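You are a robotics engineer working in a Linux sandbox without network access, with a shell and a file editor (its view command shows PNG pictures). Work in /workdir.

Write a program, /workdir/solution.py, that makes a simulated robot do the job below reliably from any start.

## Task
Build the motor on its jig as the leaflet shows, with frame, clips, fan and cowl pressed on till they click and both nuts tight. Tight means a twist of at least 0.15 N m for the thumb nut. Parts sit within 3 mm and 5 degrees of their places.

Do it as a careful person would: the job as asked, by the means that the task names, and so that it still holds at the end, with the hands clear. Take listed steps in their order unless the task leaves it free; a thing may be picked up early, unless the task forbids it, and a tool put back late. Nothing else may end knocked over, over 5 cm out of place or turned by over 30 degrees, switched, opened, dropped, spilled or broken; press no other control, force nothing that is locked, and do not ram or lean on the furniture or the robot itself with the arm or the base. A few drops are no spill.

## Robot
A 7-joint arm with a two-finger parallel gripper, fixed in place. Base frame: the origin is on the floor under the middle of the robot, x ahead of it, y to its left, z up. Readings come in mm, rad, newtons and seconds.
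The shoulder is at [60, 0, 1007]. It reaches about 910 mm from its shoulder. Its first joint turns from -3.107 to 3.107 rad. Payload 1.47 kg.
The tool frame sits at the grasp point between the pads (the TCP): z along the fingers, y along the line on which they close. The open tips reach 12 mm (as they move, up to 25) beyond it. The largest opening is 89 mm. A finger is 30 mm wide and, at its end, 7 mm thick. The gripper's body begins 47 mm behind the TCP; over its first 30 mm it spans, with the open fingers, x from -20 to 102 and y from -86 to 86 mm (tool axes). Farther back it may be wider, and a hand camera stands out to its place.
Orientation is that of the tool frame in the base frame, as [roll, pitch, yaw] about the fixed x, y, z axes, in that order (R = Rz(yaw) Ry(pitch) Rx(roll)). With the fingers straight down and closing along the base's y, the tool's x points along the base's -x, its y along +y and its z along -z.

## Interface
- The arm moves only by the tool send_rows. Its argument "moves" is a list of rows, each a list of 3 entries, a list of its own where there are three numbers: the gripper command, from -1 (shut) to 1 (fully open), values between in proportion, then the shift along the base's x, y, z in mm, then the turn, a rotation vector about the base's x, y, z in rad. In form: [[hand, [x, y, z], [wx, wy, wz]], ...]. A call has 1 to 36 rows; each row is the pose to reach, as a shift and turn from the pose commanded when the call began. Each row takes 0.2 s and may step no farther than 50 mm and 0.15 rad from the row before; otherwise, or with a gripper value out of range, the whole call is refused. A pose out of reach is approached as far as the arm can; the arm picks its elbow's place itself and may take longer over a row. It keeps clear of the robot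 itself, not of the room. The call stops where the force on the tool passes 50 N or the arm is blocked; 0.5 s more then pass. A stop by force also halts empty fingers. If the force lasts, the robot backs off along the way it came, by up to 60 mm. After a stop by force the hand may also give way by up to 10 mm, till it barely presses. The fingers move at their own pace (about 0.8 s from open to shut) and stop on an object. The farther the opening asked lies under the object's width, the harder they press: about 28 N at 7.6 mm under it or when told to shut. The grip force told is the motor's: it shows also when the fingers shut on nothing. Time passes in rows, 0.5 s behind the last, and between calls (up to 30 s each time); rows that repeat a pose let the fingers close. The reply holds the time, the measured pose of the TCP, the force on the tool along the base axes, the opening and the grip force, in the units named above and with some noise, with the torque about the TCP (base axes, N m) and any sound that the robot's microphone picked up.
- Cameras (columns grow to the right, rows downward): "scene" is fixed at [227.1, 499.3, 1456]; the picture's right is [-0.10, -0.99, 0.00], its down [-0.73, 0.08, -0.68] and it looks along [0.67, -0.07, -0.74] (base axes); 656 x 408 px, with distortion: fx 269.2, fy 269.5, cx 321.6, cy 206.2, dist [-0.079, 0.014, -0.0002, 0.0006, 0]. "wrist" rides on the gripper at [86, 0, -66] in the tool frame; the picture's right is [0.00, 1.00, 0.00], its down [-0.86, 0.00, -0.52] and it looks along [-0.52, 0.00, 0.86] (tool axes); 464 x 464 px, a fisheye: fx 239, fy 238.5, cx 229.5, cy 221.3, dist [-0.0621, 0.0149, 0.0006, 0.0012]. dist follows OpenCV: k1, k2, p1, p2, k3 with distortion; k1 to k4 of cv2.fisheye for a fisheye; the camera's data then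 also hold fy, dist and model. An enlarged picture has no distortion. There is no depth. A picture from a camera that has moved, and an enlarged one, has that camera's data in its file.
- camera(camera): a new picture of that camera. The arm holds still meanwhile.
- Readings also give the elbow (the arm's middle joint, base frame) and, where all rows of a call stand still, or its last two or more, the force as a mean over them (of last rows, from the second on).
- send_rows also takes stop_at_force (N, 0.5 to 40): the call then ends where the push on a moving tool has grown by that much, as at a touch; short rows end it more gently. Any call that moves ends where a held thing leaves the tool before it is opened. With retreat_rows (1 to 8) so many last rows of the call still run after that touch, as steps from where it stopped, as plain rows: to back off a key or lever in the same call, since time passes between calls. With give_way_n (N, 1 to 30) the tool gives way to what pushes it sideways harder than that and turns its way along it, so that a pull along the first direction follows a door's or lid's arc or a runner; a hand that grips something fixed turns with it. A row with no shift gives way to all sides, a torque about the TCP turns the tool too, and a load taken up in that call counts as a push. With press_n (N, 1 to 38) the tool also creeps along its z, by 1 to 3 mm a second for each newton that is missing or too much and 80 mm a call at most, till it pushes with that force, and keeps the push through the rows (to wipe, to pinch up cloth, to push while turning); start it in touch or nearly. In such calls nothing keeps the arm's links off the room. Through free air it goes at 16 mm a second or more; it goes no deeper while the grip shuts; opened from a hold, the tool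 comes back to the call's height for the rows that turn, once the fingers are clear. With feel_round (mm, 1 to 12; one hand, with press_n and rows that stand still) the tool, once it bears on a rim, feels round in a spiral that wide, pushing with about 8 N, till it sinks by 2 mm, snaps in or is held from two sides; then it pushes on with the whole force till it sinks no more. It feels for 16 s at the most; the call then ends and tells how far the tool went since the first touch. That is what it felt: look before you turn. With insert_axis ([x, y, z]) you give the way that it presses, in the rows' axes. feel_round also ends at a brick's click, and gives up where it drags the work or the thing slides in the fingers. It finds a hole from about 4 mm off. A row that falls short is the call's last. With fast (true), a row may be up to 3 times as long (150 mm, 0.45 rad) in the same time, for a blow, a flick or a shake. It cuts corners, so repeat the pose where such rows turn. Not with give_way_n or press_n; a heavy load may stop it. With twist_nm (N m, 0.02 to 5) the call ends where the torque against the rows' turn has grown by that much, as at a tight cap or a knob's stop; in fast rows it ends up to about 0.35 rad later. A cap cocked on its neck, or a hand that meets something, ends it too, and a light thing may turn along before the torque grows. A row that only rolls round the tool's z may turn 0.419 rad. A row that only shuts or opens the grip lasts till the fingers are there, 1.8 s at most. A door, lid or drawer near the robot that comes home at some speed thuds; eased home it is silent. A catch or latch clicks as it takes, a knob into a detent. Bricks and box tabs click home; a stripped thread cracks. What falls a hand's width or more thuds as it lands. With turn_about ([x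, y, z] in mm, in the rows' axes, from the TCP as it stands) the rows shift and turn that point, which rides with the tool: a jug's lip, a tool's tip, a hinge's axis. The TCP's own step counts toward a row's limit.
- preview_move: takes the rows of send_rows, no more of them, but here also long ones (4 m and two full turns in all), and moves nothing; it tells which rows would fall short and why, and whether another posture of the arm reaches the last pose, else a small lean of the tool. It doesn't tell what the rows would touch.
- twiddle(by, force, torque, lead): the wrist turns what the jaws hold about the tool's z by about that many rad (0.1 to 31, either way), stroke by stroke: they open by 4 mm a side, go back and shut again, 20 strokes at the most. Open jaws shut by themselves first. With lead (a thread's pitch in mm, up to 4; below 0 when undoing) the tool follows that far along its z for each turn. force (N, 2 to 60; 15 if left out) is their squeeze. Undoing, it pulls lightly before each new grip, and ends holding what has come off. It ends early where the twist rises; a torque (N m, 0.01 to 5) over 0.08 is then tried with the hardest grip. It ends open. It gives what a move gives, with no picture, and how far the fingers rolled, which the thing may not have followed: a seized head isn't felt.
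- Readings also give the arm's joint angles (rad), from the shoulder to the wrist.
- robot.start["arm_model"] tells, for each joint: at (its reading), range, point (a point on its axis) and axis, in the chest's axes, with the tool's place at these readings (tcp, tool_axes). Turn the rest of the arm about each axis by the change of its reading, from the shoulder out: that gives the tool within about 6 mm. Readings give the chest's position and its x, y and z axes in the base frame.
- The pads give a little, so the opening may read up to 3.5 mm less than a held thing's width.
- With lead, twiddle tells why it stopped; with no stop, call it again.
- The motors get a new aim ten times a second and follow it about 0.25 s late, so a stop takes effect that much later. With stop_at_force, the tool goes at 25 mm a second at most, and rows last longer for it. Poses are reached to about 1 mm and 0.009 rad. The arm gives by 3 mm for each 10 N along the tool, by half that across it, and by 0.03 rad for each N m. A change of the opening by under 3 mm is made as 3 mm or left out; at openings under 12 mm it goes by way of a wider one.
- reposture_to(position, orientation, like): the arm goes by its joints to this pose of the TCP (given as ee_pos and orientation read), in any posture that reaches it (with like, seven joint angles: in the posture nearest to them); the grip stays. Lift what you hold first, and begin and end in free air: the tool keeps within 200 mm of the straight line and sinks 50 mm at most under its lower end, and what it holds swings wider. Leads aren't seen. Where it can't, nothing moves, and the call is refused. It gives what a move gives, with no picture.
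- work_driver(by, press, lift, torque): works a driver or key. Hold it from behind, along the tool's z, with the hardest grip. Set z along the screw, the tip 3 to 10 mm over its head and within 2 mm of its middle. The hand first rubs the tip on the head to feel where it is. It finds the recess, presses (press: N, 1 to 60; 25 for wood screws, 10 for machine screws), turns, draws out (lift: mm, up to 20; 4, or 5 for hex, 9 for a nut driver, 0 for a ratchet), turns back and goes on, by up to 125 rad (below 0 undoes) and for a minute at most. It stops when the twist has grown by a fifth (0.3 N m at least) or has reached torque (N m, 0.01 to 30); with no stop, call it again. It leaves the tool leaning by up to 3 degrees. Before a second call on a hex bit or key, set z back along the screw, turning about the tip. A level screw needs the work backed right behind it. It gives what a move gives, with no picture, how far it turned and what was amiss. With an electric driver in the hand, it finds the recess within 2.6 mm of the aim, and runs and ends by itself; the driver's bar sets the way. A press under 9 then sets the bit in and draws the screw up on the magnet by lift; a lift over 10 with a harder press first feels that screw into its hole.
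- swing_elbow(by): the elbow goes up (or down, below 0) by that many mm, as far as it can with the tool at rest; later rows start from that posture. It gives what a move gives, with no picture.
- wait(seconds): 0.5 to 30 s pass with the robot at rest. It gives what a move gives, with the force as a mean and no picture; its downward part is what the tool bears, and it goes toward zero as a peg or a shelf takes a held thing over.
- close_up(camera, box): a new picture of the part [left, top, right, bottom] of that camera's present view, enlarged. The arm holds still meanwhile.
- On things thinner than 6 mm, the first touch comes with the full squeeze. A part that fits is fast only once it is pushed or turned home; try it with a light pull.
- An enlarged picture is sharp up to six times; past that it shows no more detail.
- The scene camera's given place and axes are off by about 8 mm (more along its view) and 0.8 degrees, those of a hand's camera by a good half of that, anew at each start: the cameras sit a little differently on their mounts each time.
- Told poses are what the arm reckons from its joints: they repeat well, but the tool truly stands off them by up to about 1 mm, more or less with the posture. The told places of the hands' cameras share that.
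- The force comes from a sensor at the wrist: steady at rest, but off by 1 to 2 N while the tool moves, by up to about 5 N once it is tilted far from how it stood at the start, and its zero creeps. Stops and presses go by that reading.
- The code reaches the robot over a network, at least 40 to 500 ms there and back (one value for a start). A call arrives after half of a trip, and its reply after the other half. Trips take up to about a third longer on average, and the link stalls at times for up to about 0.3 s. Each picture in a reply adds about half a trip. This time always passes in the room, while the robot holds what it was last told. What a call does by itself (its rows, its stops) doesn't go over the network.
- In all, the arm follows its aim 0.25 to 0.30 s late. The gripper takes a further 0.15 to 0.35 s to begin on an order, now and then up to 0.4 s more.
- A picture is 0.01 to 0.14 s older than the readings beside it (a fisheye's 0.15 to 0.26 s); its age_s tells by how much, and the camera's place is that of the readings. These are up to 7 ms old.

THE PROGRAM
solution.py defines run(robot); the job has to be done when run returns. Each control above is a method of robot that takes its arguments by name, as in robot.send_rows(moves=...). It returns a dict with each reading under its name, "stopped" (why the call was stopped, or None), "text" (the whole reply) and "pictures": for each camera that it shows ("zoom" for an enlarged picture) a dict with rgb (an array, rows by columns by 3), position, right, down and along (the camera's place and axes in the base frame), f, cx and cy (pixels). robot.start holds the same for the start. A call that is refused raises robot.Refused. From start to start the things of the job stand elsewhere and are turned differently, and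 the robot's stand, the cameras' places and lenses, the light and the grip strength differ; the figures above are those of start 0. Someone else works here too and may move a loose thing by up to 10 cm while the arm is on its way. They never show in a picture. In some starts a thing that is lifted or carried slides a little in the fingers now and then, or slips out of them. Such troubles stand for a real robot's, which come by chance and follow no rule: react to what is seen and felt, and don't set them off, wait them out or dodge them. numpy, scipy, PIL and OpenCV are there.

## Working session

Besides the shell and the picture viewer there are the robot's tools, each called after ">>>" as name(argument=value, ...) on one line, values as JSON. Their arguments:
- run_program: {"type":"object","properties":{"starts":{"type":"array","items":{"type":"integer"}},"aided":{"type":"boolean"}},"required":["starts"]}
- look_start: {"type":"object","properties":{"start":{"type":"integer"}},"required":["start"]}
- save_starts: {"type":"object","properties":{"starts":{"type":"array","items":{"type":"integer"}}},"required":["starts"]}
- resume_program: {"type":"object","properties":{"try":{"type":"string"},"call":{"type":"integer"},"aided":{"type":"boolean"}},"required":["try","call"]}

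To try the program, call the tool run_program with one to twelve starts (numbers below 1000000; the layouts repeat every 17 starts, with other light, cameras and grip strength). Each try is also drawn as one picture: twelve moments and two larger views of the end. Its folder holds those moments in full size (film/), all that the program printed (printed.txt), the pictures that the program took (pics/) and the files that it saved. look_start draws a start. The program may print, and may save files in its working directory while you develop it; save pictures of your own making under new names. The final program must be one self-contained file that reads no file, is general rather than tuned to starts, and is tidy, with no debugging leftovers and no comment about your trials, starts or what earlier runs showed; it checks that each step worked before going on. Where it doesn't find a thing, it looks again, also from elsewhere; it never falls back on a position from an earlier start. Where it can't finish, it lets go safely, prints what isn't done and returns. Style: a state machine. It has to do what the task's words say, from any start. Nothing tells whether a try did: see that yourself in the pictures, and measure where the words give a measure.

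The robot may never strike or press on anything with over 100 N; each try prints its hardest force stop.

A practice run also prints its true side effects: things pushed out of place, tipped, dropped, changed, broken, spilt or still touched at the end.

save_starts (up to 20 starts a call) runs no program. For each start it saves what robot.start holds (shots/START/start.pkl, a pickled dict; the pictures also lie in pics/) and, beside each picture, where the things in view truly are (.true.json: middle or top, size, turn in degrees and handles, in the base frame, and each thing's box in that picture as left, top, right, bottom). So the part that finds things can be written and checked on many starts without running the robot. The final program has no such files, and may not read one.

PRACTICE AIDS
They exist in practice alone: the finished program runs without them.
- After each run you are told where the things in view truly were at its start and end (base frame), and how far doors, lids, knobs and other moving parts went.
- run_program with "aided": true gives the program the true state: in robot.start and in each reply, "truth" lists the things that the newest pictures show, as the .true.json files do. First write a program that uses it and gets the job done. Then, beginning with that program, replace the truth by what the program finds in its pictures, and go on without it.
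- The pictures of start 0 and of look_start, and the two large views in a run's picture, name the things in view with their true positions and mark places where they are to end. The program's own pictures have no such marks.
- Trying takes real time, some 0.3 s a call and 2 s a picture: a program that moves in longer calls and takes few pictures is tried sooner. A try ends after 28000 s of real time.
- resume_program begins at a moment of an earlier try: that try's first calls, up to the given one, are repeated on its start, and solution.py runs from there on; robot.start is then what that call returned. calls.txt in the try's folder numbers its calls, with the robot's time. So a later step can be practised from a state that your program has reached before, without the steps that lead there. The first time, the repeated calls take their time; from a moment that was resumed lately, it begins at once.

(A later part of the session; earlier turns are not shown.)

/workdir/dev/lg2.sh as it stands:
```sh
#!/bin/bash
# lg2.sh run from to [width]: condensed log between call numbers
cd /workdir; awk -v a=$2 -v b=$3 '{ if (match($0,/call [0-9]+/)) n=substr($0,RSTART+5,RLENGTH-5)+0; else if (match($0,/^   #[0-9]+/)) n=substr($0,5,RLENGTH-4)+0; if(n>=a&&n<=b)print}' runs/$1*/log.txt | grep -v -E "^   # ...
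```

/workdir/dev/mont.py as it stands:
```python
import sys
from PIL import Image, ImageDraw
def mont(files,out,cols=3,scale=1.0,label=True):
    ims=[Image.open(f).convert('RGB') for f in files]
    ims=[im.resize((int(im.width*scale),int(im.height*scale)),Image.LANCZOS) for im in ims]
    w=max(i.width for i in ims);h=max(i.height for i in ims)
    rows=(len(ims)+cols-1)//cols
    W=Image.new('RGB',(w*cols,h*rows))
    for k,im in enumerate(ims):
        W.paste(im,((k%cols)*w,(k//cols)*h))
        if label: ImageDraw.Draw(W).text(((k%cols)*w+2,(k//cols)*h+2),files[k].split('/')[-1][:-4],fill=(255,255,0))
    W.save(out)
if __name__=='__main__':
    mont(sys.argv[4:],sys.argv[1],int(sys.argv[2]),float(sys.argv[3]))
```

>>> run_program(starts=[57,58,59,60,61,62,63,64])

```text
start 57: the program ran to its end; ended at 3307 s after 1243 calls; force stops 0; side effects: none; picture: runs/032_start57/film.png
truly, at the start (base frame, mm): drive end shield middle [361.0, 283.0, 752.0], turned -51.0 degrees; small ball bearing middle [765.0, 197.0, 762.0], turned -45.0 degrees; small ball bearing middle [804.0, 158.0, 762.0], turned -45.0 degrees; curved magnet middle [263.0, 474.0, 767.0], turned -46.0 degrees; curved magnet middle [280.0, 360.0, 767.0], turned 147.0 degrees; small armature middle [400.0, 520.0, 821.0], turned -45.0 degrees; brush plate middle [861.0, 101.0, 764.0], turned -45.0 degrees; small carbon brush middle [499.0, 112.0, 747.0], turned -43.0 degrees; spacer sleeve middle [620.0, -35.0, 750.0], turned -56.0 degrees; small carbon brush middle [509.0, 80.0, 747.0], turned -41.0 degrees; spacer sleeve middle [687.0, -86.0, 750.0], turned -38.0 degrees; fan end shield middle [447.0, 365.0, 748.0], turned -75.0 degrees; motor frame middle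 [586.0, 412.0, 795.0], turned -30.0 degrees; brush clip middle [690.0, 150.0, 748.0], turned -24.0 degrees; thumb nut middle [705.0, -10.0, 747.0], turned -27.0 degrees; brush clip middle [569.0, 66.0, 748.0], turned -65.0 degrees
truly, at the end (base frame, mm): drive end shield middle [595.0, 254.0, 786.0], turned 133.0 degrees; small ball bearing middle [655.0, 288.0, 744.0], turned 78.0 degrees; small armature middle [595.0, 255.0, 827.0], turned -151.0 degrees; brush plate middle [594.0, 254.0, 850.0], turned -46.0 degrees; spacer sleeve middle [624.0, 223.0, 860.0], turned -102.0 degrees; spacer sleeve middle [565.0, 286.0, 860.0], turned -69.0 degrees; fan end shield middle [447.0, 365.0, 748.0], turned -75.0 degrees; motor frame middle [595.0, 254.0, 839.0], turned -46.0 degrees; brush clip middle [609.0, 268.0, 859.0], turned -46.0 degrees; thumb nut middle [705.0, -10.0, 747.0], turned -27.0 degrees; brush clip middle [580.0, 240.0, 859.0], turned 134.0 degrees; thumb nut middle [817.0, -28.0, 747.0], turned -21.0 degrees; cooling fan middle [711.0, 91.0, 747.0], turned -39.0 degrees; fan cowl middle [782.0, 28.0, 752.0], turned -54.0 degrees; leaflet middle [853.0, 428.0, 873.0], turned -56.0 degrees
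test drop step 1 bearing call 69 row 13/21
  s1 approach #137: bearing is not where it was
  s1 insert #160: bearing does not go in
  step 1 done after 6 setbacks
test drop step 6 brush plate call 277 row 0/35
  s6 insert #324: brush plate does not go in
  step 6 done after 2 setbacks
test drop step 9 clip call 389 row 8/26
  step 9 done after 1 setbacks
  step 10 done after 1 setbacks
  s13 choose #503: earing is to be had
  s13 pick #513: fingers met something on their way to th
  s13 choose #520: fingers cannot get at the bearing
  s13 choose #527: fingers cannot get at the bearing
  s13 choose #534: fingers cannot get at the bearing
  s13 pick #544: fingers met something on their way to th
  s13 pick #554: fingers met something on their way to th
  s13 pick #626: fingers met something on their way to th
  s13 choose #691: fingers cannot get at the bearing
  s13 pick #759: fingers met something on their way to th
  s13 pick #829: fingers met something on their way to th
  s13 pick #893: fingers met something on their way to th
  s13 pick #966: fingers met something on their way to th
  s13 choose #1035: fingers cannot get at the bearing
  s13 pick #1103: fingers met something on their way to th
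  s13 pick #1172: fingers met something on their way to th
  s13 choose #1241: fingers cannot get at the bearing
Not done: bearing, fan end shield, thumb nut, thumb nut, fan, cowl ().
built 13 real 2800

start 58: the program ran to its end; ended at 1399 s after 586 calls; force stops 0; side effects: none; picture: runs/032_start58/film.png
truly, at the start (base frame, mm): drive end shield middle [391.0, 266.0, 752.0], turned -33.0 degrees; small ball bearing middle [765.0, 197.0, 762.0], turned -45.0 degrees; small ball bearing middle [804.0, 158.0, 762.0], turned -45.0 degrees; curved magnet middle [257.0, 388.0, 767.0], turned -16.0 degrees; curved magnet middle [352.0, 459.0, 767.0], turned 134.0 degrees; small armature middle [400.0, 520.0, 821.0], turned -45.0 degrees; brush plate middle [861.0, 101.0, 764.0], turned -45.0 degrees; small carbon brush middle [502.0, 149.0, 747.0], turned -84.0 degrees; spacer sleeve middle [650.0, -18.0, 750.0], turned -62.0 degrees; small carbon brush middle [571.0, 46.0, 747.0], turned -47.0 degrees; spacer sleeve middle [666.0, -88.0, 750.0], turned -40.0 degrees; fan end shield middle [419.0, 380.0, 748.0], turned -32.0 degrees; motor frame middle [507.0, 448.0, 795.0], turned -29.0 degrees; brush clip middle [612.0, 105.0, 748.0], turned -7.0 degrees; thumb nut middle [707.0, 21.0, 747.0], turned -52.0 degrees; brush clip middle [658.0, 34.0, 748.0], turned -26.0 degrees
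truly, at the end (base frame, mm): drive end shield middle [594.0, 255.0, 786.0], turned -46.0 degrees; brush plate middle [595.0, 255.0, 850.0], turned -46.0 degrees; spacer sleeve middle [624.0, 224.0, 860.0], turned -109.0 degrees; fan end shield middle [594.0, 254.0, 878.0], turned -46.0 degrees; motor frame middle [594.0, 255.0, 839.0], turned -46.0 degrees; thumb nut middle [624.0, 224.0, 889.0], turned -122.0 degrees; thumb nut middle [564.0, 286.0, 889.0], turned -79.0 degrees; cooling fan middle [594.0, 255.0, 891.0], turned -78.0 degrees; fan cowl middle [594.0, 254.0, 894.0], turned -106.0 degrees; leaflet middle [779.0, 478.0, 873.0], turned -50.0 degrees
test drop step 3 magnet call 117 row 0/34
  step 3 done after 1 setbacks
  step 4 done after 1 setbacks
test drop step 8 brush call 250 row 1/27
  step 8 done after 2 setbacks
test drop step 10 clip call 330 row 1/25
  step 10 done after 1 setbacks
test drop step 15 thumb nut call 453 row 0/30
  step 15 done after 1 setbacks
The motor is built.
built 19 real 1202

start 59: the program ran to its end; ended at 1586 s after 591 calls; force stops 0; side effects: none; picture: runs/032_start59/film.png
truly, at the start (base frame, mm): drive end shield middle [346.0, 308.0, 752.0], turned -31.0 degrees; small ball bearing middle [765.0, 197.0, 762.0], turned -45.0 degrees; small ball bearing middle [804.0, 158.0, 762.0], turned -45.0 degrees; curved magnet middle [222.0, 390.0, 767.0], turned -47.0 degrees; curved magnet middle [383.0, 431.0, 767.0], turned 116.0 degrees; small armature middle [400.0, 520.0, 821.0], turned -45.0 degrees; brush plate middle [861.0, 101.0, 764.0], turned -45.0 degrees; small carbon brush middle [525.0, 115.0, 747.0], turned -61.0 degrees; spacer sleeve middle [714.0, 64.0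, 750.0], turned -37.0 degrees; small carbon brush middle [618.0, 17.0, 747.0], turned -51.0 degrees; spacer sleeve middle [755.0, -33.0, 750.0], turned -19.0 degrees; fan end shield middle [456.0, 363.0, 748.0], turned -47.0 degrees; motor frame middle [606.0, 403.0, 795.0], turned -36.0 degrees; brush clip middle [479.0, 102.0, 748.0], turned -51.0 degrees; thumb nut middle [702.0, 9.0, 747.0], turned -55.0 degrees; brush clip middle [570.0, 90.0, 748.0], turned -11.0 degrees
truly, at the end (base frame, mm): drive end shield middle [594.0, 255.0, 786.0], turned -46.0 degrees; brush plate middle [594.0, 255.0, 850.0], turned -45.0 degrees; fan end shield middle [594.0, 255.0, 878.0], turned 135.0 degrees; motor frame middle [594.0, 255.0, 839.0], turned -45.0 degrees; thumb nut middle [624.0, 224.0, 889.0], turned -125.0 degrees; thumb nut middle [563.0, 285.0, 889.0], turned -107.0 degrees; cooling fan middle [594.0, 255.0, 891.0], turned -147.0 degrees; fan cowl middle [594.0, 255.0, 894.0], turned -92.0 degrees; leaflet middle [776.0, 512.0, 873.0], turned -43.0 degrees
test drop step 2 frame call 90 row 8/16
  step 2 done after 1 setbacks
test drop step 4 magnet call 154 row 5/43
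  step 4 done after 1 setbacks
  s6 insert #241: brush plate does not go in
  step 6 done after 1 setbacks
test drop step 12 sleeve call 371 row 13/43
  step 12 done after 2 setbacks
test drop step 14 fan end shield call 435 row 6/26
  step 14 done after 1 setbacks
The motor is built.
built 19 real 1352

start 60: the program ran to its end; ended at 3137 s after 1099 calls; force stops 0; side effects: mo fan on the floor; picture: runs/032_start60/film.png
truly, at the start (base frame, mm): drive end shield middle [400.0, 240.0, 752.0], turned -32.0 degrees; small ball bearing middle [765.0, 197.0, 762.0], turned -45.0 degrees; small ball bearing middle [804.0, 158.0, 762.0], turned -45.0 degrees; curved magnet middle [288.0, 321.0, 767.0], turned -28.0 degrees; curved magnet middle [295.0, 417.0, 767.0], turned 134.0 degrees; small armature middle [400.0, 520.0, 821.0], turned -45.0 degrees; brush plate middle [861.0, 101.0, 764.0], turned -45.0 degrees; small carbon brush middle [656.0, 117.0, 747.0], turned -54.0 degrees; spacer sleeve middle [661.0, -37.0, 750.0], turned -67.0 degrees; small carbon brush middle [591.0, -11.0, 747.0], turned -13.0 degrees; spacer sleeve middle [732.0, -97.0, 750.0], turned -51.0 degrees; fan end shield middle [477.0, 364.0, 748.0], turned -25.0 degrees; motor frame middle [607.0, 378.0, 795.0], turned -36.0 degrees; brush clip middle [577.0, 68.0, 748.0], turned -40.0 degrees; thumb nut middle [713.0, 20.0, 747.0], turned -46.0 degrees; brush clip middle [704.0, 90.0, 748.0], turned -29.0 degrees
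truly, at the end (base frame, mm): drive end shield middle [594.0, 255.0, 786.0], turned -45.0 degrees; small armature middle [594.0, 255.0, 827.0], turned -150.0 degrees; brush plate middle [594.0, 255.0, 850.0], turned -45.0 degrees; spacer sleeve middle [624.0, 225.0, 860.0], turned -112.0 degrees; spacer sleeve middle [564.0, 285.0, 860.0], turned -81.0 degrees; fan end shield middle [594.0, 255.0, 878.0], turned 135.0 degrees; motor frame middle [594.0, 255.0, 839.0], turned -45.0 degrees; thumb nut middle [624.0, 224.0, 889.0], turned -116.0 degrees; brush clip middle [580.0, 241.0, 859.0], turned -45.0 degrees; thumb nut middle [564.0, 285.0, 889.0], turned -51.0 degrees; fan cowl middle [784.0, 33.0, 752.0], turned -47.0 degrees
test drop step 7 brush call 195 row 11/25
  step 7 done after 1 setbacks
  s8 approach #228: brush is not where it was
  s8 approach #239: brush is not where it was
test drop step 8 brush call 270 row 8/26
  step 8 done after 5 setbacks
test drop step 9 clip call 315 row 15/26
  step 9 done after 1 setbacks
  s10 approach #355: clip is not where it was
  s10 approach #366: clip is not where it was
  s10 choose #451: lip is to be had
  step 10 done after 6 setbacks
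test drop step 17 fan call 662 row 16/27
  s17 approach #727: fan is not where it was
  s17 approach #749: fan is not where it was
  s17 approach #780: fan is not where it was
  s17 approach #811: fan is not where it was
  s17 approach #846: fan is not where it was
  s17 approach #881: fan is not where it was
  s17 approach #894: fan is not where it was
  s17 approach #914: fan is not where it was
  s17 approach #934: fan is not where it was
  s17 approach #955: fan is not where it was
  s17 approach #974: fan is not where it was
  s17 approach #992: fan is not where it was
  s17 approach #1024: fan is not where it was
  s17 approach #1055: fan is not where it was
  s17 approach #1075: fan is not where it was
  s17 approach #1097: fan is not where it was
Not done: fan, cowl ().
built 17 real 2564

start 61: the program ran to its end; ended at 1589 s after 629 calls; force stops 0; side effects: none; picture: runs/032_start61/film.png
truly, at the start (base frame, mm): drive end shield middle [357.0, 316.0, 752.0], turned -48.0 degrees; small ball bearing middle [765.0, 197.0, 762.0], turned -45.0 degrees; small ball bearing middle [804.0, 158.0, 762.0], turned -45.0 degrees; curved magnet middle [381.0, 370.0, 767.0], turned -40.0 degrees; curved magnet middle [302.0, 284.0, 767.0], turned 124.0 degrees; small armature middle [400.0, 520.0, 821.0], turned -45.0 degrees; brush plate middle [861.0, 101.0, 764.0], turned -45.0 degrees; small carbon brush middle [505.0, 114.0, 747.0], turned -33.0 degrees; spacer sleeve middle [633.0, -35.0, 750.0], turned -51.0 degrees; small carbon brush middle [652.0, 16.0, 747.0], turned -39.0 degrees; spacer sleeve middle [709.0, -65.0, 750.0], turned -25.0 degrees; fan end shield middle [461.0, 372.0, 748.0], turned -41.0 degrees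; motor frame middle [547.0, 447.0, 795.0], turned -63.0 degrees; brush clip middle [533.0, 138.0, 748.0], turned -39.0 degrees; thumb nut middle [708.0, 2.0, 747.0], turned -31.0 degrees; brush clip middle [630.0, 75.0, 748.0], turned -76.0 degrees
truly, at the end (base frame, mm): drive end shield middle [595.0, 254.0, 786.0], turned -46.0 degrees; brush plate middle [595.0, 254.0, 850.0], turned -46.0 degrees; spacer sleeve middle [566.0, 285.0, 860.0], turned -134.0 degrees; fan end shield middle [595.0, 254.0, 878.0], turned -46.0 degrees; motor frame middle [595.0, 254.0, 839.0], turned 134.0 degrees; thumb nut middle [625.0, 223.0, 889.0], turned -90.0 degrees; thumb nut middle [565.0, 285.0, 889.0], turned -104.0 degrees; cooling fan middle [595.0, 255.0, 891.0], turned -115.0 degrees; fan cowl middle [595.0, 254.0, 894.0], turned -98.0 degrees; leaflet middle [787.0, 470.0, 873.0], turned -44.0 degrees
  s0 approach #60: drive end shield is not where it was
test drop step 0 drive end shield call 72 row 14/31
  step 0 done after 3 setbacks
test drop step 8 brush call 260 row 13/23
  step 8 done after 2 setbacks
test drop step 12 sleeve call 379 row 5/44
  step 12 done after 2 setbacks
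  s14 insert #471: fan end shield does not go in
  step 14 done after 1 setbacks
test drop step 18 cowl call 593 row 1/33
  step 18 done after 1 setbacks
The motor is built.
built 19 real 1388

start 62: the program ran to its end; ended at 1889 s after 668 calls; force stops 0; side effects: none; picture: runs/032_start62/film.png
truly, at the start (base frame, mm): drive end shield middle [439.0, 206.0, 752.0], turned -45.0 degrees; small ball bearing middle [765.0, 197.0, 762.0], turned -45.0 degrees; small ball bearing middle [804.0, 158.0, 762.0], turned -45.0 degrees; curved magnet middle [290.0, 370.0, 767.0], turned -42.0 degrees; curved magnet middle [300.0, 306.0, 767.0], turned 115.0 degrees; small armature middle [400.0, 520.0, 821.0], turned -45.0 degrees; brush plate middle [861.0, 101.0, 764.0], turned -45.0 degrees; small carbon brush middle [532.0, 170.0, 747.0], turned -38.0 degrees; spacer sleeve middle [645.0, -34.0, 750.0], turned -65.0 degrees; small carbon brush middle [596.0, 23.0, 747.0], turned -70.0 degrees; spacer sleeve middle [674.0, -72.0, 750.0], turned -54.0 degrees; fan end shield middle [418.0, 392.0, 748.0], turned -73.0 degrees; motor frame middle [568.0, 410.0, 795.0], turned -24.0 degrees; brush clip middle [704.0, 105.0, 748.0], turned -56.0 degrees; thumb nut middle [697.0, 31.0, 747.0], turned -61.0 degrees; brush clip middle [663.0, 5.0, 748.0], turned -36.0 degrees
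truly, at the end (base frame, mm): drive end shield middle [594.0, 255.0, 786.0], turned -45.0 degrees; brush plate middle [594.0, 256.0, 850.0], turned -45.0 degrees; fan end shield middle [594.0, 256.0, 878.0], turned 135.0 degrees; motor frame middle [594.0, 255.0, 839.0], turned -45.0 degrees; thumb nut middle [563.0, 286.0, 889.0], turned -128.0 degrees; thumb nut middle [624.0, 225.0, 889.0], turned -74.0 degrees; cooling fan middle [594.0, 255.0, 891.0], turned -135.0 degrees; fan cowl middle [594.0, 256.0, 894.0], turned -83.0 degrees; leaflet middle [731.0, 514.0, 873.0], turned -45.0 degrees
  s6 insert #200: brush plate does not go in
  step 6 done after 1 setbacks
test drop step 7 brush call 226 row 13/28
  s7 approach #239: brush is not where it was
  s7 bring #254: brush was lost or held up on the way
  step 7 done after 3 setbacks
  step 8 done after 1 setbacks
test drop step 12 sleeve call 402 row 3/41
  step 12 done after 2 setbacks
test drop step 13 bearing call 457 row 0/32
  step 13 done after 1 setbacks
test drop step 14 fan end shield call 492 row 0/39
  step 14 done after 1 setbacks
The motor is built.
built 19 real 1494

start 63: the program ran to its end; ended at 1576 s after 616 calls; force stops 0; side effects: none; picture: runs/032_start63/film.png
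truly, at the start (base frame, mm): drive end shield middle [397.0, 244.0, 752.0], turned -33.0 degrees; small ball bearing middle [765.0, 197.0, 762.0], turned -45.0 degrees; small ball bearing middle [804.0, 158.0, 762.0], turned -45.0 degrees; curved magnet middle [224.0, 370.0, 767.0], turned -29.0 degrees; curved magnet middle [399.0, 338.0, 767.0], turned 134.0 degrees; small armature middle [400.0, 520.0, 821.0], turned -45.0 degrees; brush plate middle [861.0, 101.0, 764.0], turned -45.0 degrees; small carbon brush middle [559.0, 51.0, 747.0], turned -16.0 degrees; spacer sleeve middle [586.0, -6.0, 750.0], turned -52.0 degrees; small carbon brush middle [598.0, 67.0, 747.0], turned -10.0 degrees; spacer sleeve middle [671.0, -52.0, 750.0], turned -80.0 degrees; fan end shield middle [463.0, 401.0, 748.0], turned -31.0 degrees; motor frame middle [541.0, 468.0, 795.0], turned -48.0 degrees; brush clip middle [685.0, 90.0, 748.0], turned -78.0 degrees; thumb nut middle [683.0, 5.0, 747.0], turned -46.0 degrees; brush clip middle [594.0, 141.0, 748.0], turned -46.0 degrees
truly, at the end (base frame, mm): drive end shield middle [594.0, 255.0, 786.0], turned -45.0 degrees; brush plate middle [594.0, 255.0, 850.0], turned -45.0 degrees; spacer sleeve middle [624.0, 224.0, 860.0], turned -97.0 degrees; spacer sleeve middle [564.0, 285.0, 860.0], turned -126.0 degrees; fan end shield middle [594.0, 255.0, 878.0], turned -45.0 degrees; motor frame middle [594.0, 255.0, 839.0], turned 135.0 degrees; brush clip middle [580.0, 240.0, 859.0], turned -45.0 degrees; thumb nut middle [624.0, 224.0, 889.0], turned -116.0 degrees; thumb nut middle [564.0, 285.0, 889.0], turned -140.0 degrees; cooling fan middle [594.0, 255.0, 891.0], turned -72.0 degrees; fan cowl middle [594.0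, 255.0, 894.0], turned -91.0 degrees; leaflet middle [808.0, 486.0, 873.0], turned -46.0 degrees
test drop step 0 drive end shield call 49 row 15/18
  s0 bring #65: drive end shield was lost or held up on 
  step 0 done after 2 setbacks
test drop step 4 magnet call 163 row 7/25
  step 4 done after 1 setbacks
  s6 insert #240: brush plate does not go in
  step 6 done after 1 setbacks
test drop step 7 brush call 262 row 0/26
  step 7 done after 1 setbacks
  s8 set_down #299: brush was lost or held up on the way
  step 8 done after 1 setbacks
  s9 pick #332: fingers met something on their way to th
  step 9 done after 1 setbacks
  s10 approach #367: clip is not where it was
  step 10 done after 1 setbacks
test drop step 13 bearing call 441 row 8/32
  step 13 done after 1 setbacks
The motor is built.
built 19 real 1282

start 64: the program ran to its end; ended at 751 s after 333 calls; force stops 0; side effects: none; picture: runs/032_start64/film.png
truly, at the start (base frame, mm): drive end shield middle [423.0, 248.0, 752.0], turned -42.0 degrees; small ball bearing middle [765.0, 197.0, 762.0], turned -45.0 degrees; small ball bearing middle [804.0, 158.0, 762.0], turned -45.0 degrees; curved magnet middle [251.0, 349.0, 767.0], turned -38.0 degrees; curved magnet middle [305.0, 410.0, 767.0], turned 160.0 degrees; small armature middle [400.0, 520.0, 821.0], turned -45.0 degrees; brush plate middle [861.0, 101.0, 764.0], turned -45.0 degrees; small carbon brush middle [541.0, 95.0, 747.0], turned -49.0 degrees; spacer sleeve middle [657.0, -21.0, 750.0], turned -42.0 degrees; small carbon brush middle [611.0, -20.0, 747.0], turned -7.0 degrees; spacer sleeve middle [678.0, -68.0, 750.0], turned -45.0 degrees; fan end shield middle [444.0, 370.0, 748.0], turned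 -62.0 degrees; motor frame middle [512.0, 445.0, 795.0], turned -43.0 degrees; brush clip middle [571.0, 120.0, 748.0], turned -63.0 degrees; thumb nut middle [682.0, 6.0, 747.0], turned -53.0 degrees; brush clip middle [715.0, 80.0, 748.0], turned -25.0 degrees
truly, at the end (base frame, mm): drive end shield middle [595.0, 255.0, 786.0], turned -45.0 degrees; small ball bearing middle [769.0, 187.0, 760.0], turned -45.0 degrees; curved magnet middle [582.0, 243.0, 815.0], turned 135.0 degrees; curved magnet middle [607.0, 267.0, 815.0], turned -45.0 degrees; small armature middle [595.0, 255.0, 827.0], turned -150.0 degrees; brush plate middle [903.0, 144.0, 750.0], turned -52.0 degrees; small carbon brush middle [541.0, 95.0, 747.0], turned -49.0 degrees; spacer sleeve middle [657.0, -21.0, 750.0], turned -42.0 degrees; small carbon brush middle [611.0, -20.0, 747.0], turned -7.0 degrees; spacer sleeve middle [678.0, -68.0, 750.0], turned -45.0 degrees; fan end shield middle [444.0, 370.0, 748.0], turned -62.0 degrees; motor frame middle [595.0, 255.0, 839.0], turned -45.0 degrees; brush clip middle [571.0, 120.0, 748.0], turned -63.0 degrees; thumb nut middle [682.0, 6.0, 747.0], turned -53.0 degrees; brush clip middle [715.0, 80.0, 748.0], turned -25.0 degrees; thumb nut middle [837.0, -11.0, 747.0], turned -30.0 degrees
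test drop step 1 bearing call 68 row 0/22
  step 1 done after 2 setbacks
test drop step 4 magnet call 160 row 11/44
  step 4 done after 1 setbacks
test drop step 6 brush plate call 214 row 1/35
  s6 choose #223: fingers cannot get at the brush plate
  nudge 230
  s6 choose #240: fingers cannot get at the brush plate
  s6 choose #247: fingers cannot get at the brush plate
  s6 choose #254: fingers cannot get at the brush plate
  s6 choose #261: fingers cannot get at the brush plate
  s6 choose #268: fingers cannot get at the brush plate
  s6 choose #275: fingers cannot get at the brush plate
  s6 choose #282: fingers cannot get at the brush plate
  s6 choose #289: fingers cannot get at the brush plate
  s6 choose #296: fingers cannot get at the brush plate
  s6 choose #303: fingers cannot get at the brush plate
  s6 choose #310: fingers cannot get at the brush plate
  s6 choose #317: fingers cannot get at the brush plate
  s6 choose #324: fingers cannot get at the brush plate
  s6 choose #331: fingers cannot get at the brush plate
Not done: brush plate, brush, brush, clip, clip, sleeve, sleeve, bearing, fan end shield, thumb nut, thumb nut, fan, cowl ().
built 6 real 733
```

```bash
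cd /workdir; for s in 57 58 59 60 61 62 63; do echo "-- $s"; awk '/TEST aim off/{print} /^== (6|14) .* insert/{f=1;print;next} /^==/{f=0} f&&(/stop|fit|SETBACK/){print}' runs/032_start$s/log.txt | sed -E 's/ +/ /g; s/stopped in row.*//' | cut -c1-100 | awk '/TEST|==|SETB/{print;next} /stop/&&!/w58.. $|xx/{} {print}' | grep -v "fit " | awk '{printf "%s | ", $0} /SETBACK/{print ""} END{print ""}' | sed -E "s/\{'stop': 5\} t[0-9]+ //g; s/F\[[^]]*\] w[0-9.]+//g; s/real [0-9]+//g" ; done
```

```text
-- 57
 TEST aim off [ 1.5 -0.41 0. ] | == 6 brush plate insert call 295  |  #300 17 p[ -9.2 -2.2 138.2]   |  #302 9 p[ -8.8 -2.8 149.7]  |  #306 17 p[-10.2 -2.1 137.8]   |  #308 9 p[ -9.7 -2.3 149.8]  |  #314 17 p[ -9.4 -2.7 138.1]   |  #316 9 p[ -9. -2.7 149.6]  |  #322 17 p[ -9.2 -2. 138.2]   |  #324 9 p[ -9.1 -2. 149.9]  | !! SETBACK insert the brush plate does not go in | 
== 6 brush plate insert call 332  |  #334 17 p[-10.9 -3.4 89.9]   | 
-- 58
 TEST aim off [ 0.73 -1.33 0. ] | == 6 brush plate insert call 204  |  #206 17 p[ -6.7 -2.3 121.1]   |  #208 17 p[ -6. -2.4 149.2]  |  #213 17 p[-6.9 -2. 91.5]   |  TEST aim off [-0.85 -0.51 0. ] | == 14 fan end shield insert call 435  |  #440 10 p[ -0.2 0.4 118.3]  | 
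-- 59
 TEST aim off [ 1.04 -0.17 0. ] | == 6 brush plate insert call 218  |  #221 17 p[ -7. -2.9 136.8]   |  #223 9 p[ -6.7 -2.5 150.1]  |  #227 17 p[ -6.7 -3.4 137.1]   |  #229 9 p[ -7.2 -2.7 149.4]  |  #232 17 p[ -6.9 -2.2 137. ]   |  #234 9 p[ -6. -3.1 149.6]  |  #239 17 p[ -8.1 -2.3 136.3]   |  #241 9 p[ -7.7 -2.4 148.5]  | !! SETBACK insert the brush plate does not go in | 
== 6 brush plate insert call 249  |  #251 17 p[-9.7 -3.6 90.4]   |  TEST aim off [1.18 0.31 0. ] | == 14 fan end shield insert call 453  |  #457 10 p[ 0.6 0.1 119. ]  | 
-- 60
 TEST aim off [-1.11 -0.03 0. ] | == 6 brush plate insert call 175  |  #180 17 p[-8.1 -2.5 91. ]   |  TEST aim off [-1.56 -0.14 0. ] | == 14 fan end shield insert call 567  |  #569 10 p[ -0.1 -0.1 118.5]   | 
-- 61
 TEST aim off [-0.54 -0.94 0. ] | == 6 brush plate insert call 222  |  #224 17 p[-8.2 -2.4 91.3]   |  TEST aim off [1.26 0.39 0. ] | == 14 fan end shield insert call 449  |  #453 10 p[ 1.6 2.7 141.1]   |  #455 8 p[ 1.6 2.5 151.6]  |  #458 10 p[ 0.8 2. 140. ]   |  #460 9 p[ 0.7 2. 152.1]  |  #463 11 p[ 1.5 1.8 140.7]   |  #465 8 p[ 2. 1.9 151.7]  |  #469 10 p[ 1.3 2.6 141. ]   |  #471 8 p[ 1.7 2.6 151.3]  | !! SETBACK insert the fan end shield does not go in | 
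== 14 fan end shield insert call 476  |  #480 10 p[ 1.1 1.3 117.9]  | 
-- 62
 TEST aim off [0.8 0.29 0. ] | == 6 brush plate insert call 179  |  #181 17 p[ -5.1 -1.3 138.7]   |  #183 9 p[ -5.3 -1.1 151.6]  |  #187 17 p[ -5.6 -1.2 138. ]   |  #189 9 p[ -5.8 -0.6 150.9]  |  #192 17 p[ -5.3 -1.4 123.1]   |  #194 17 p[ -5.8 -0.7 151.5]  |  #198 17 p[ -5.8 -0.8 138.5]   |  #200 9 p[ -5.7 -0.6 151.4]  | !! SETBACK insert the brush plate does not go in | 
== 6 brush plate insert call 208  |  #210 17 p[-6.1 -1.9 92.8]   |  TEST aim off [-0.57 0.65 0. ] | == 14 fan end shield insert call 512  |  #515 10 p[ -0.6 1.6 144.3]   |  #517 8 p[ -0.6 1.2 154.5]  |  #520 10 p[ 1.9 0.8 143.1]   |  #522 9 p[ 1.2 0.8 155.3]  |  #528 10 p[ 0.1 0.6 120.7]  | 
-- 63
 TEST aim off [ 1.16 -0.52 0. ] | == 6 brush plate insert call 220  |  #222 17 p[ -6.8 -1.6 136. ]   |  #224 9 p[ -6.5 -2. 149.4]  |  #227 17 p[ -6.8 -1.6 136.1]   |  #229 9 p[ -6.6 -2.1 149.1]  |  #233 17 p[ -5.9 -2.6 137.6]   |  #235 9 p[ -6.1 -2.4 148.6]  |  #238 17 p[ -6.6 -1. 137.5]   |  #240 9 p[ -6.2 -1.1 148.9]  | !! SETBACK insert the brush plate does not go in | 
== 6 brush plate insert call 245  |  #248 17 p[-7.8 -2.4 90.6]   |  TEST aim off [-0.84 0.37 0. ] | == 14 fan end shield insert call 478  |  #481 11 p[ -1. 0.2 118.7]  | 
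```

```bash
cd /workdir; dev/lg2.sh 032_start57 60 175 200 | cut -c1-170; echo ....; dev/lg2.sh 032_start57 440 560 200 | grep -v -E "identify|fit .*s0\.[0-4]" | cut -c1-170
```

```text
 fit 0064_5_driveend s0.89 n228 J[ 0.78 -0.4 0.02] yaw0.1 up[-0.24 0.26]
 fit 0064_7_driveend s0.88 n228 J[ 0.78 -0.4 0.02] yaw0.1 up[-0.24 0.26]
== 0 drive end shield count_in call 64 real 185
 grasp at [763.24 196.21 786.93] wrist -1 tilt 4 room 8 cost 13 span 26.0
 fit 0066_8_bearing s0.96 n153 J[161.83 80.19 -15.81] yaw60.1 up[0.01 0.02]
 #67 6 {'stop': 6} t166 p[161. 78.8 13.1] F[ 0.4 0.2 -0.2] w37.6
== 1 bearing bring call 69 real 195
!! TEST DROP at row 13 of 21
!! SETBACK bring the bearing was lost or held up on the way
 slip [0. 0. 0.] [ 0. -0. 0.]
== 1 bearing search call 72 real 198
 #86 reposture_to t202 p[ 64.7 -215.7 326. ] F[ 0. 0.2 -0.2] w88.8
== 1 bearing survey call 98 real 227
bearing 0.86 [804. 158.] | brush p 0.73 [861. 101.] | armatur 0.64 [400. 519.] | fan 0.90 [711. 91.] | fan end 0.88 [447. 364.] | clip 0.87 [690. 149.] | sleeve 0.85 [620
 grasp at [795.27 157.76 779.93] wrist -12 tilt 10 room 4 cost 69 span 26.0 TURN to 0 slant 10 drop 6.3
 fit 0124_9_bearing s0.97 n154 J[216.9 80.21 -15.79] yaw45.1 up[0.02 0.01]
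 #125 8 {'stop': 6} t288 p[211. 74.3 5.6] F[0.2 0. 0.2] w38.0
== 1 bearing set_down call 127 real 284
 fit 0129_0_bearing s0.76 n270 J[ -99.93 -120.33 -15.93] yaw77.8 up[0.02 0.58]
 #131 5 {'stop': 4} t304 p[-101.5 -128.1 -6.8] F[-0.4 -0.2 3.3] w25.6
 grasp at [438.2 240.51 768.3 ] wrist 0 tilt 0 room 22 cost 2 span 26.0
 fit 0135_1_bearing s0.01 n152 J[ -97.45 -118.7 -34. ] yaw77.5 up[-0. -0.]
 fit 0137_2_bearing s0.00 n155 J[ -91.51 -119.99 -34. ] yaw77.5 up[0. 0.]
!! SETBACK approach the bearing is not where it was
== 1 bearing search call 138 real 300
 identify at [-129.59 -190.59 -33.82] 4s [0.75, 0.75, 0.74, 0.74, 0.74, 0.74, 0.74, 0.73] tilt 0 bottom 0.1
 fit 0144_4_bearing s0.75 n318 J[-130.19 -192.93 -33.87] yaw46.5 up[0.24 0.02]
 grasp at [365.25 210.37 768.3 ] wrist -3 tilt 0 room 57 cost 13 span 26.0
 fit 0146_5_bearing s0.97 n151 J[-130.13 -192.91 -34.22] yaw76.5 up[-0.01 -0.02]
 #147 6 {'stop': 6} t336 p[-130.1 -192.7 -6. ] F[0.1 0. 0.1] w38.0
== 1 bearing bring call 149 real 315
 fit 0151_6_bearing s1.00 n133 J[-43.9 -1.16 31.96] yaw0.1 up[-0.12 -0.06]
 fit 0152_7_driveend s0.81 n223 J[ 0.87 -0.49 -0.19] yaw0.1 up[-0.09 0.02]
 slip [ 0.01 0.11 -0.06] [0.01 0.01 0. ]
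== 1 bearing insert call 152 real 320
 #157 4 {'stop': 5} t354 p[ 1.4 0.3 49.5] F[-0.3 0.1 1. ] w26.0 stopped in row 2:
 #158 2 {'pres': 10, 'feel': 3, 'inse': [0, 0, -1]} t371 p[ 3.2 -1.6 46.8] F[0.2 0.5 6.6] w26.0 the tool went since the first touch: [-0.2, -2.9, -2.1]
 #160 4 {'stop': 5} t374 p[ 2.6 -3.3 46.9] F[0.5 0.9 2.6] w26.0
!! SETBACK insert the bearing does not go in
== 1 bearing put_down call 160 real 349
 #162 11 {'stop': 3} t381 p[ 0.6 -100.6 -5.3] F[ 0. -0.1 0.8] w26.0 stopped in row 11
== 1 bearing search call 164 real 354
 identify at [ -0.46 -98.07 -33.82] 5s [0.77, 0.76, 0.76, 0.76, 0.75, 0.75, 0.75, 0.74] tilt 0 bottom -0.3
 fit 0170_9_bearing s0.73 n319 J[ 0.96 -101.32 -34.16] yaw44.3 up[-0.11 0.41]
 grasp at [522.74 182.23 768.3 ] wrist -7 tilt 0 room 14 cost 14 span 26.0
 fit 0172_0_bearing s0.94 n151 J[ 0.81 -101.31 -34.03] yaw59.3 up[-0. 0.01]
 #173 6 {'stop': 6} t406 p[ 0.6 -101.4 -5.3] F[0.2 0.1 0.5] w38.4
== 1 bearing bring call 175 real 371
....
 fit 0441_8_clip s0.86 n145 J[-240.66 -120. -34.24] yaw125.5 up[-0.03 -0.02]
 #442 8 {'stop': 6} t968 p[-242.9 -121.4 -4.9] F[0.2 0. 0.4] w29.2
== 10 clip bring call 444 real 742
 fit 0446_9_clip s0.94 n95 J[ 0.38 -64.94 133.41] yaw179.7 up[ 0.07 -0.6 ]
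 fit 0447_0_brushpla s0.70 n168 J[ 0.54 1.02 69.69] yaw-0.1 up[0.01 0. ]
 slip [-0.22 0.2 0.08] [-0.05 0.6 0.12]
== 10 clip insert call 447 real 750
 #449 6 {'stop': 5} t985 p[ 0.2 -21.5 106.6] F[0.1 0. 0.8] w19.2 stopped in row 6:
 #450 12 {'stop': 15} t988 p[ 0.4 -21.4 106.5] F[-1.2 -0.4 1.6] w19.2 stopped in row 11
== 10 clip press call 452 real 760
 #454 12 {'stop': 4} t996 p[ 0.9 -21.7 118.7] F[0.3 0.2 0.9] w0.0 stopped in row 12
 #455 10 {'pres': 24} t999 p[ 1.4 -21.5 117.2] F[-9.7 -4.8 24.3] w0.0 heard: snap
== 10 clip check call 456 real 770
 fit 0462_2_clip s0.78 n103 J[ 0.33 -19.57 76.38] yaw179.9 up[0.03 0.09]
 fit 0462_4_clip s0.78 n103 J[ 0.33 -19.57 76.38] yaw179.9 up[0.03 0.09]
== 10 clip count_in call 462 real 774
 grasp at [619.52 -34.73 768.38] wrist 4 tilt 0 room 39 cost 8 span 15.0
 fit 0464_5_sleeve s1.00 n110 J[ 222.81 -186.47 -33.88] yaw45.1 up[0.02 0.02]
 #465 9 {'stop': 6} t1017 p[ 223.4 -187. -5.1] F[0.3 0. 0.2] w27.2
== 11 sleeve bring call 467 real 779
 fit 0469_6_sleeve s0.99 n88 J[ -1.26 1.29 134.12] yaw-0.4 up[-0.09 0.03]
 fit 0470_7_brushpla s0.77 n112 J[ 0.11 0.83 69.67] yaw-0.2 up[-0.05 0. ]
 slip [ 0.27 -0.03 0.15] [-0.03 0.09 -0. ]
== 11 sleeve insert call 470 real 787
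 #472 14 {'stop': 5} t1035 p[ 43.3 0.9 131.7] F[ 0.1 -0.2 0.1] w14.8 stopped in row 8:
 #473 2 {'pres': 10, 'feel': 3, 'inse': [0, 0, -1]} t1054 p[ 43.7 -3.3 104.8] F[6.3 0.8 8.4] w14.8 the tool went since the first touch: [-2.8, -3.2, -0.1]
== 11 sleeve check call 475 real 832
 fit 0481_9_sleeve s0.99 n98 J[43.78 -1.12 76.1 ] yaw-0.2 up[0.26 0.04]
 fit 0481_1_sleeve s0.99 n98 J[43.78 -1.12 76.1 ] yaw-0.2 up[0.25 0.03]
== 11 sleeve count_in call 481 real 835
 grasp at [687.03 -86. 768.39] wrist -7 tilt 0 room 23 cost 10 span 15.0
 fit 0483_2_sleeve s1.00 n110 J[ 306.68 -174.58 -33.89] yaw-149.9 up[0.02 0.02]
 #485 9 {'stop': 6} t1074 p[ 306.7 -174.3 -5.5] F[0.2 0.2 0.3] w26.8
== 12 sleeve bring call 487 real 840
 fit 0490_3_sleeve s1.00 n90 J[-87.47 2.15 133.4 ] yaw180.0 up[ 0.23 -0.12]
 fit 0491_4_brushpla s0.59 n144 J[ 0.6 -0.38 69.56] yaw-1.3 up[-0.12 -0.02]
 slip [ 0.13 -0.12 0.11] [ 0.01 0.06 -0. ]
== 12 sleeve insert call 491 real 850
 #495 14 {'stop': 5} t1100 p[-42.3 1.5 104.5] F[-0.7 -0.7 4. ] w14.8
== 12 sleeve check call 497 real 859
 fit 0503_6_sleeve s0.93 n110 J[-42.58 1.51 76.05] yaw178.7 up[0.25 0.01]
 fit 0503_8_sleeve s0.93 n110 J[-42.57 1.51 76.04] yaw178.7 up[0.24 0.01]
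== 12 sleeve count_in call 503 real 862
!! SETBACK choose no bearing is to be had
== 13 bearing search call 504 real 862
 fit 0510_0_bearing s0.66 n318 J[ 19.71 66.04 -33.96] yaw46.8 up[0.14 0.33]
 grasp at [670.63 287.64 767.06] wrist -24 tilt 5 room -2 cost 110 span 26.0 TURN to 0 slant 5 drop 0.0
 fit 0512_1_bearing s0.99 n151 J[ 19.78 66.31 -33.91] yaw46.8 up[-0. 0.02]
 #513 7 {'stop': 6} t1159 p[30.9 78.1 -0.6] F[-0.4 -0.4 1.4] w31.6 stopped in row 6:
!! SETBACK pick the fingers met something on their way to the bearing
== 13 bearing search call 514 real 920
 fit 0520_3_bearing s0.73 n318 J[ 19.88 66.06 -33.99] yaw44.4 up[-0.08 0.39]
!! SETBACK choose the fingers cannot get at the bearing
== 13 bearing search call 521 real 979
 fit 0527_5_bearing s0.72 n320 J[ 19.85 66.1 -34.37] yaw44.0 up[0.23 0.42]
!! SETBACK choose the fingers cannot get at the bearing
== 13 bearing search call 528 real 1037
 fit 0534_7_bearing s0.74 n319 J[ 19.77 66.55 -33.58] yaw41.0 up[-0.12 0.4 ]
!! SETBACK choose the fingers cannot get at the bearing
== 13 bearing search call 535 real 1094
 fit 0541_9_bearing s0.74 n319 J[ 19.74 66.14 -34.23] yaw47.1 up[0.24 0.36]
 grasp at [670.72 287.78 767.06] wrist -23 tilt 5 room -2 cost 133 span 26.0 TURN to 0 slant 5 drop 0.0
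 fit 0543_0_bearing s0.99 n151 J[ 19.79 66.04 -33.92] yaw47.1 up[0. 0.02]
 #544 6 {'stop': 6} t1328 p[31.3 77.6 -0.4] F[ 0.1 -0.3 1.3] w32.0 stopped in row 5:
!! SETBACK pick the fingers met something on their way to the bearing
== 13 bearing search call 545 real 1149
 fit 0551_2_bearing s0.71 n319 J[ 19.92 66.19 -33.92] yaw44.9 up[-0.21 0.36]
 grasp at [670.88 287.07 767.06] wrist -25 tilt 5 room -2 cost 215 span 26.0 TURN to 0 slant 5 drop 0.0
 fit 0553_3_bearing s0.99 n151 J[ 19.68 66.18 -33.75] yaw44.9 up[0.03 0.04]
 #554 6 {'stop': 6} t1376 p[31. 78.3 -0.3] F[-0.2 0.1 1.6] w31.6 stopped in row 5:
!! SETBACK pick the fingers met something on their way to the bearing
== 13 bearing search call 555 real 1208
```

```bash
cd /workdir; dev/lg2.sh 032_start64 212 248 200 | cut -c1-170; python3 dev/mont.py pics/m.png 3 0.7 runs/032_start57/ov/0152_7* $(ls runs/032_start57/ov/0510*|head -1) $(ls runs/032_start64/ov/0222*) $(ls runs/032_start64/ov/0239*)
```

```text
 #212 12 {'stop': 6} t425 p[289. 77.4 2.6] F[0.1 0.1 0.2] w69.9
== 6 brush plate bring call 214 real 361
!! TEST DROP at row 1 of 35
!! SETBACK bring the brush plate was lost or held up on the way
 slip [0. 0. 0.] [ 0. 0. -0.]
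== 6 brush plate search call 217 real 366
 identify at [308.54 100.21 -33.47] 8s [0.9, 0.9, 0.9, 0.9, 0.9, 0.9, 0.89, 0.87] tilt 22 bottom 5.8
 fit 0223_4_brushpla s0.86 n476 J[298.03 98.7 -17.31] yaw172.1 up[-0.05 21.61]
!! SETBACK choose the fingers cannot get at the brush plate
== 6 brush plate search call 224 real 384
 identify at [310.66 100.21 -33.47] 9s [0.9, 0.9, 0.9, 0.9, 0.9, 0.9, 0.9, 0.9] tilt 21 bottom 7.0
 fit 0230_6_brushpla s0.78 n513 J[298.08 98.62 -16.76] yaw172.0 up[-0.25 20.26]
 nudge cost inf [314.58 46.9 21.36] [284.59 98.86 21.36]
== 6 brush plate nudge call 230 real 406
 #232 12 {'stop': 5} t478 p[314.3 46.8 21.9] F[ 0.2 -0.2 0.3] w0.0
 #233 20 {'stop': 12} t483 p[283.8 98.8 20.7] F[ 0.2 -0.2 0.1] w0.0
== 6 brush plate search call 234 real 413
 identify at [296.88 141.58 -33.47] 8s [0.92, 0.92, 0.91, 0.91, 0.91, 0.91, 0.91, 0.91] tilt 9 bottom 0.2
 fit 0240_8_brushpla s0.91 n494 J[296.95 138.93 -29.05] yaw172.9 up[-0.14 9.44]
!! SETBACK choose the fingers cannot get at the brush plate
== 6 brush plate search call 241 real 430
 identify at [299. 141.58 -33.47] 19s [0.91, 0.9, 0.9, 0.9, 0.9, 0.9, 0.9, 0.9] tilt 10 bottom 0.4
 fit 0247_0_brushpla s0.85 n508 J[296.7 138.74 -28.82] yaw-7.0 up[-0.09 9.48]
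!! SETBACK choose the fingers cannot get at the brush plate
== 6 brush plate search call 248 real 460ls: cannot access 'runs/032_start64/ov/0222*': No such file or directory
ls: cannot access 'runs/032_start64/ov/0239*': No such file or directory
```

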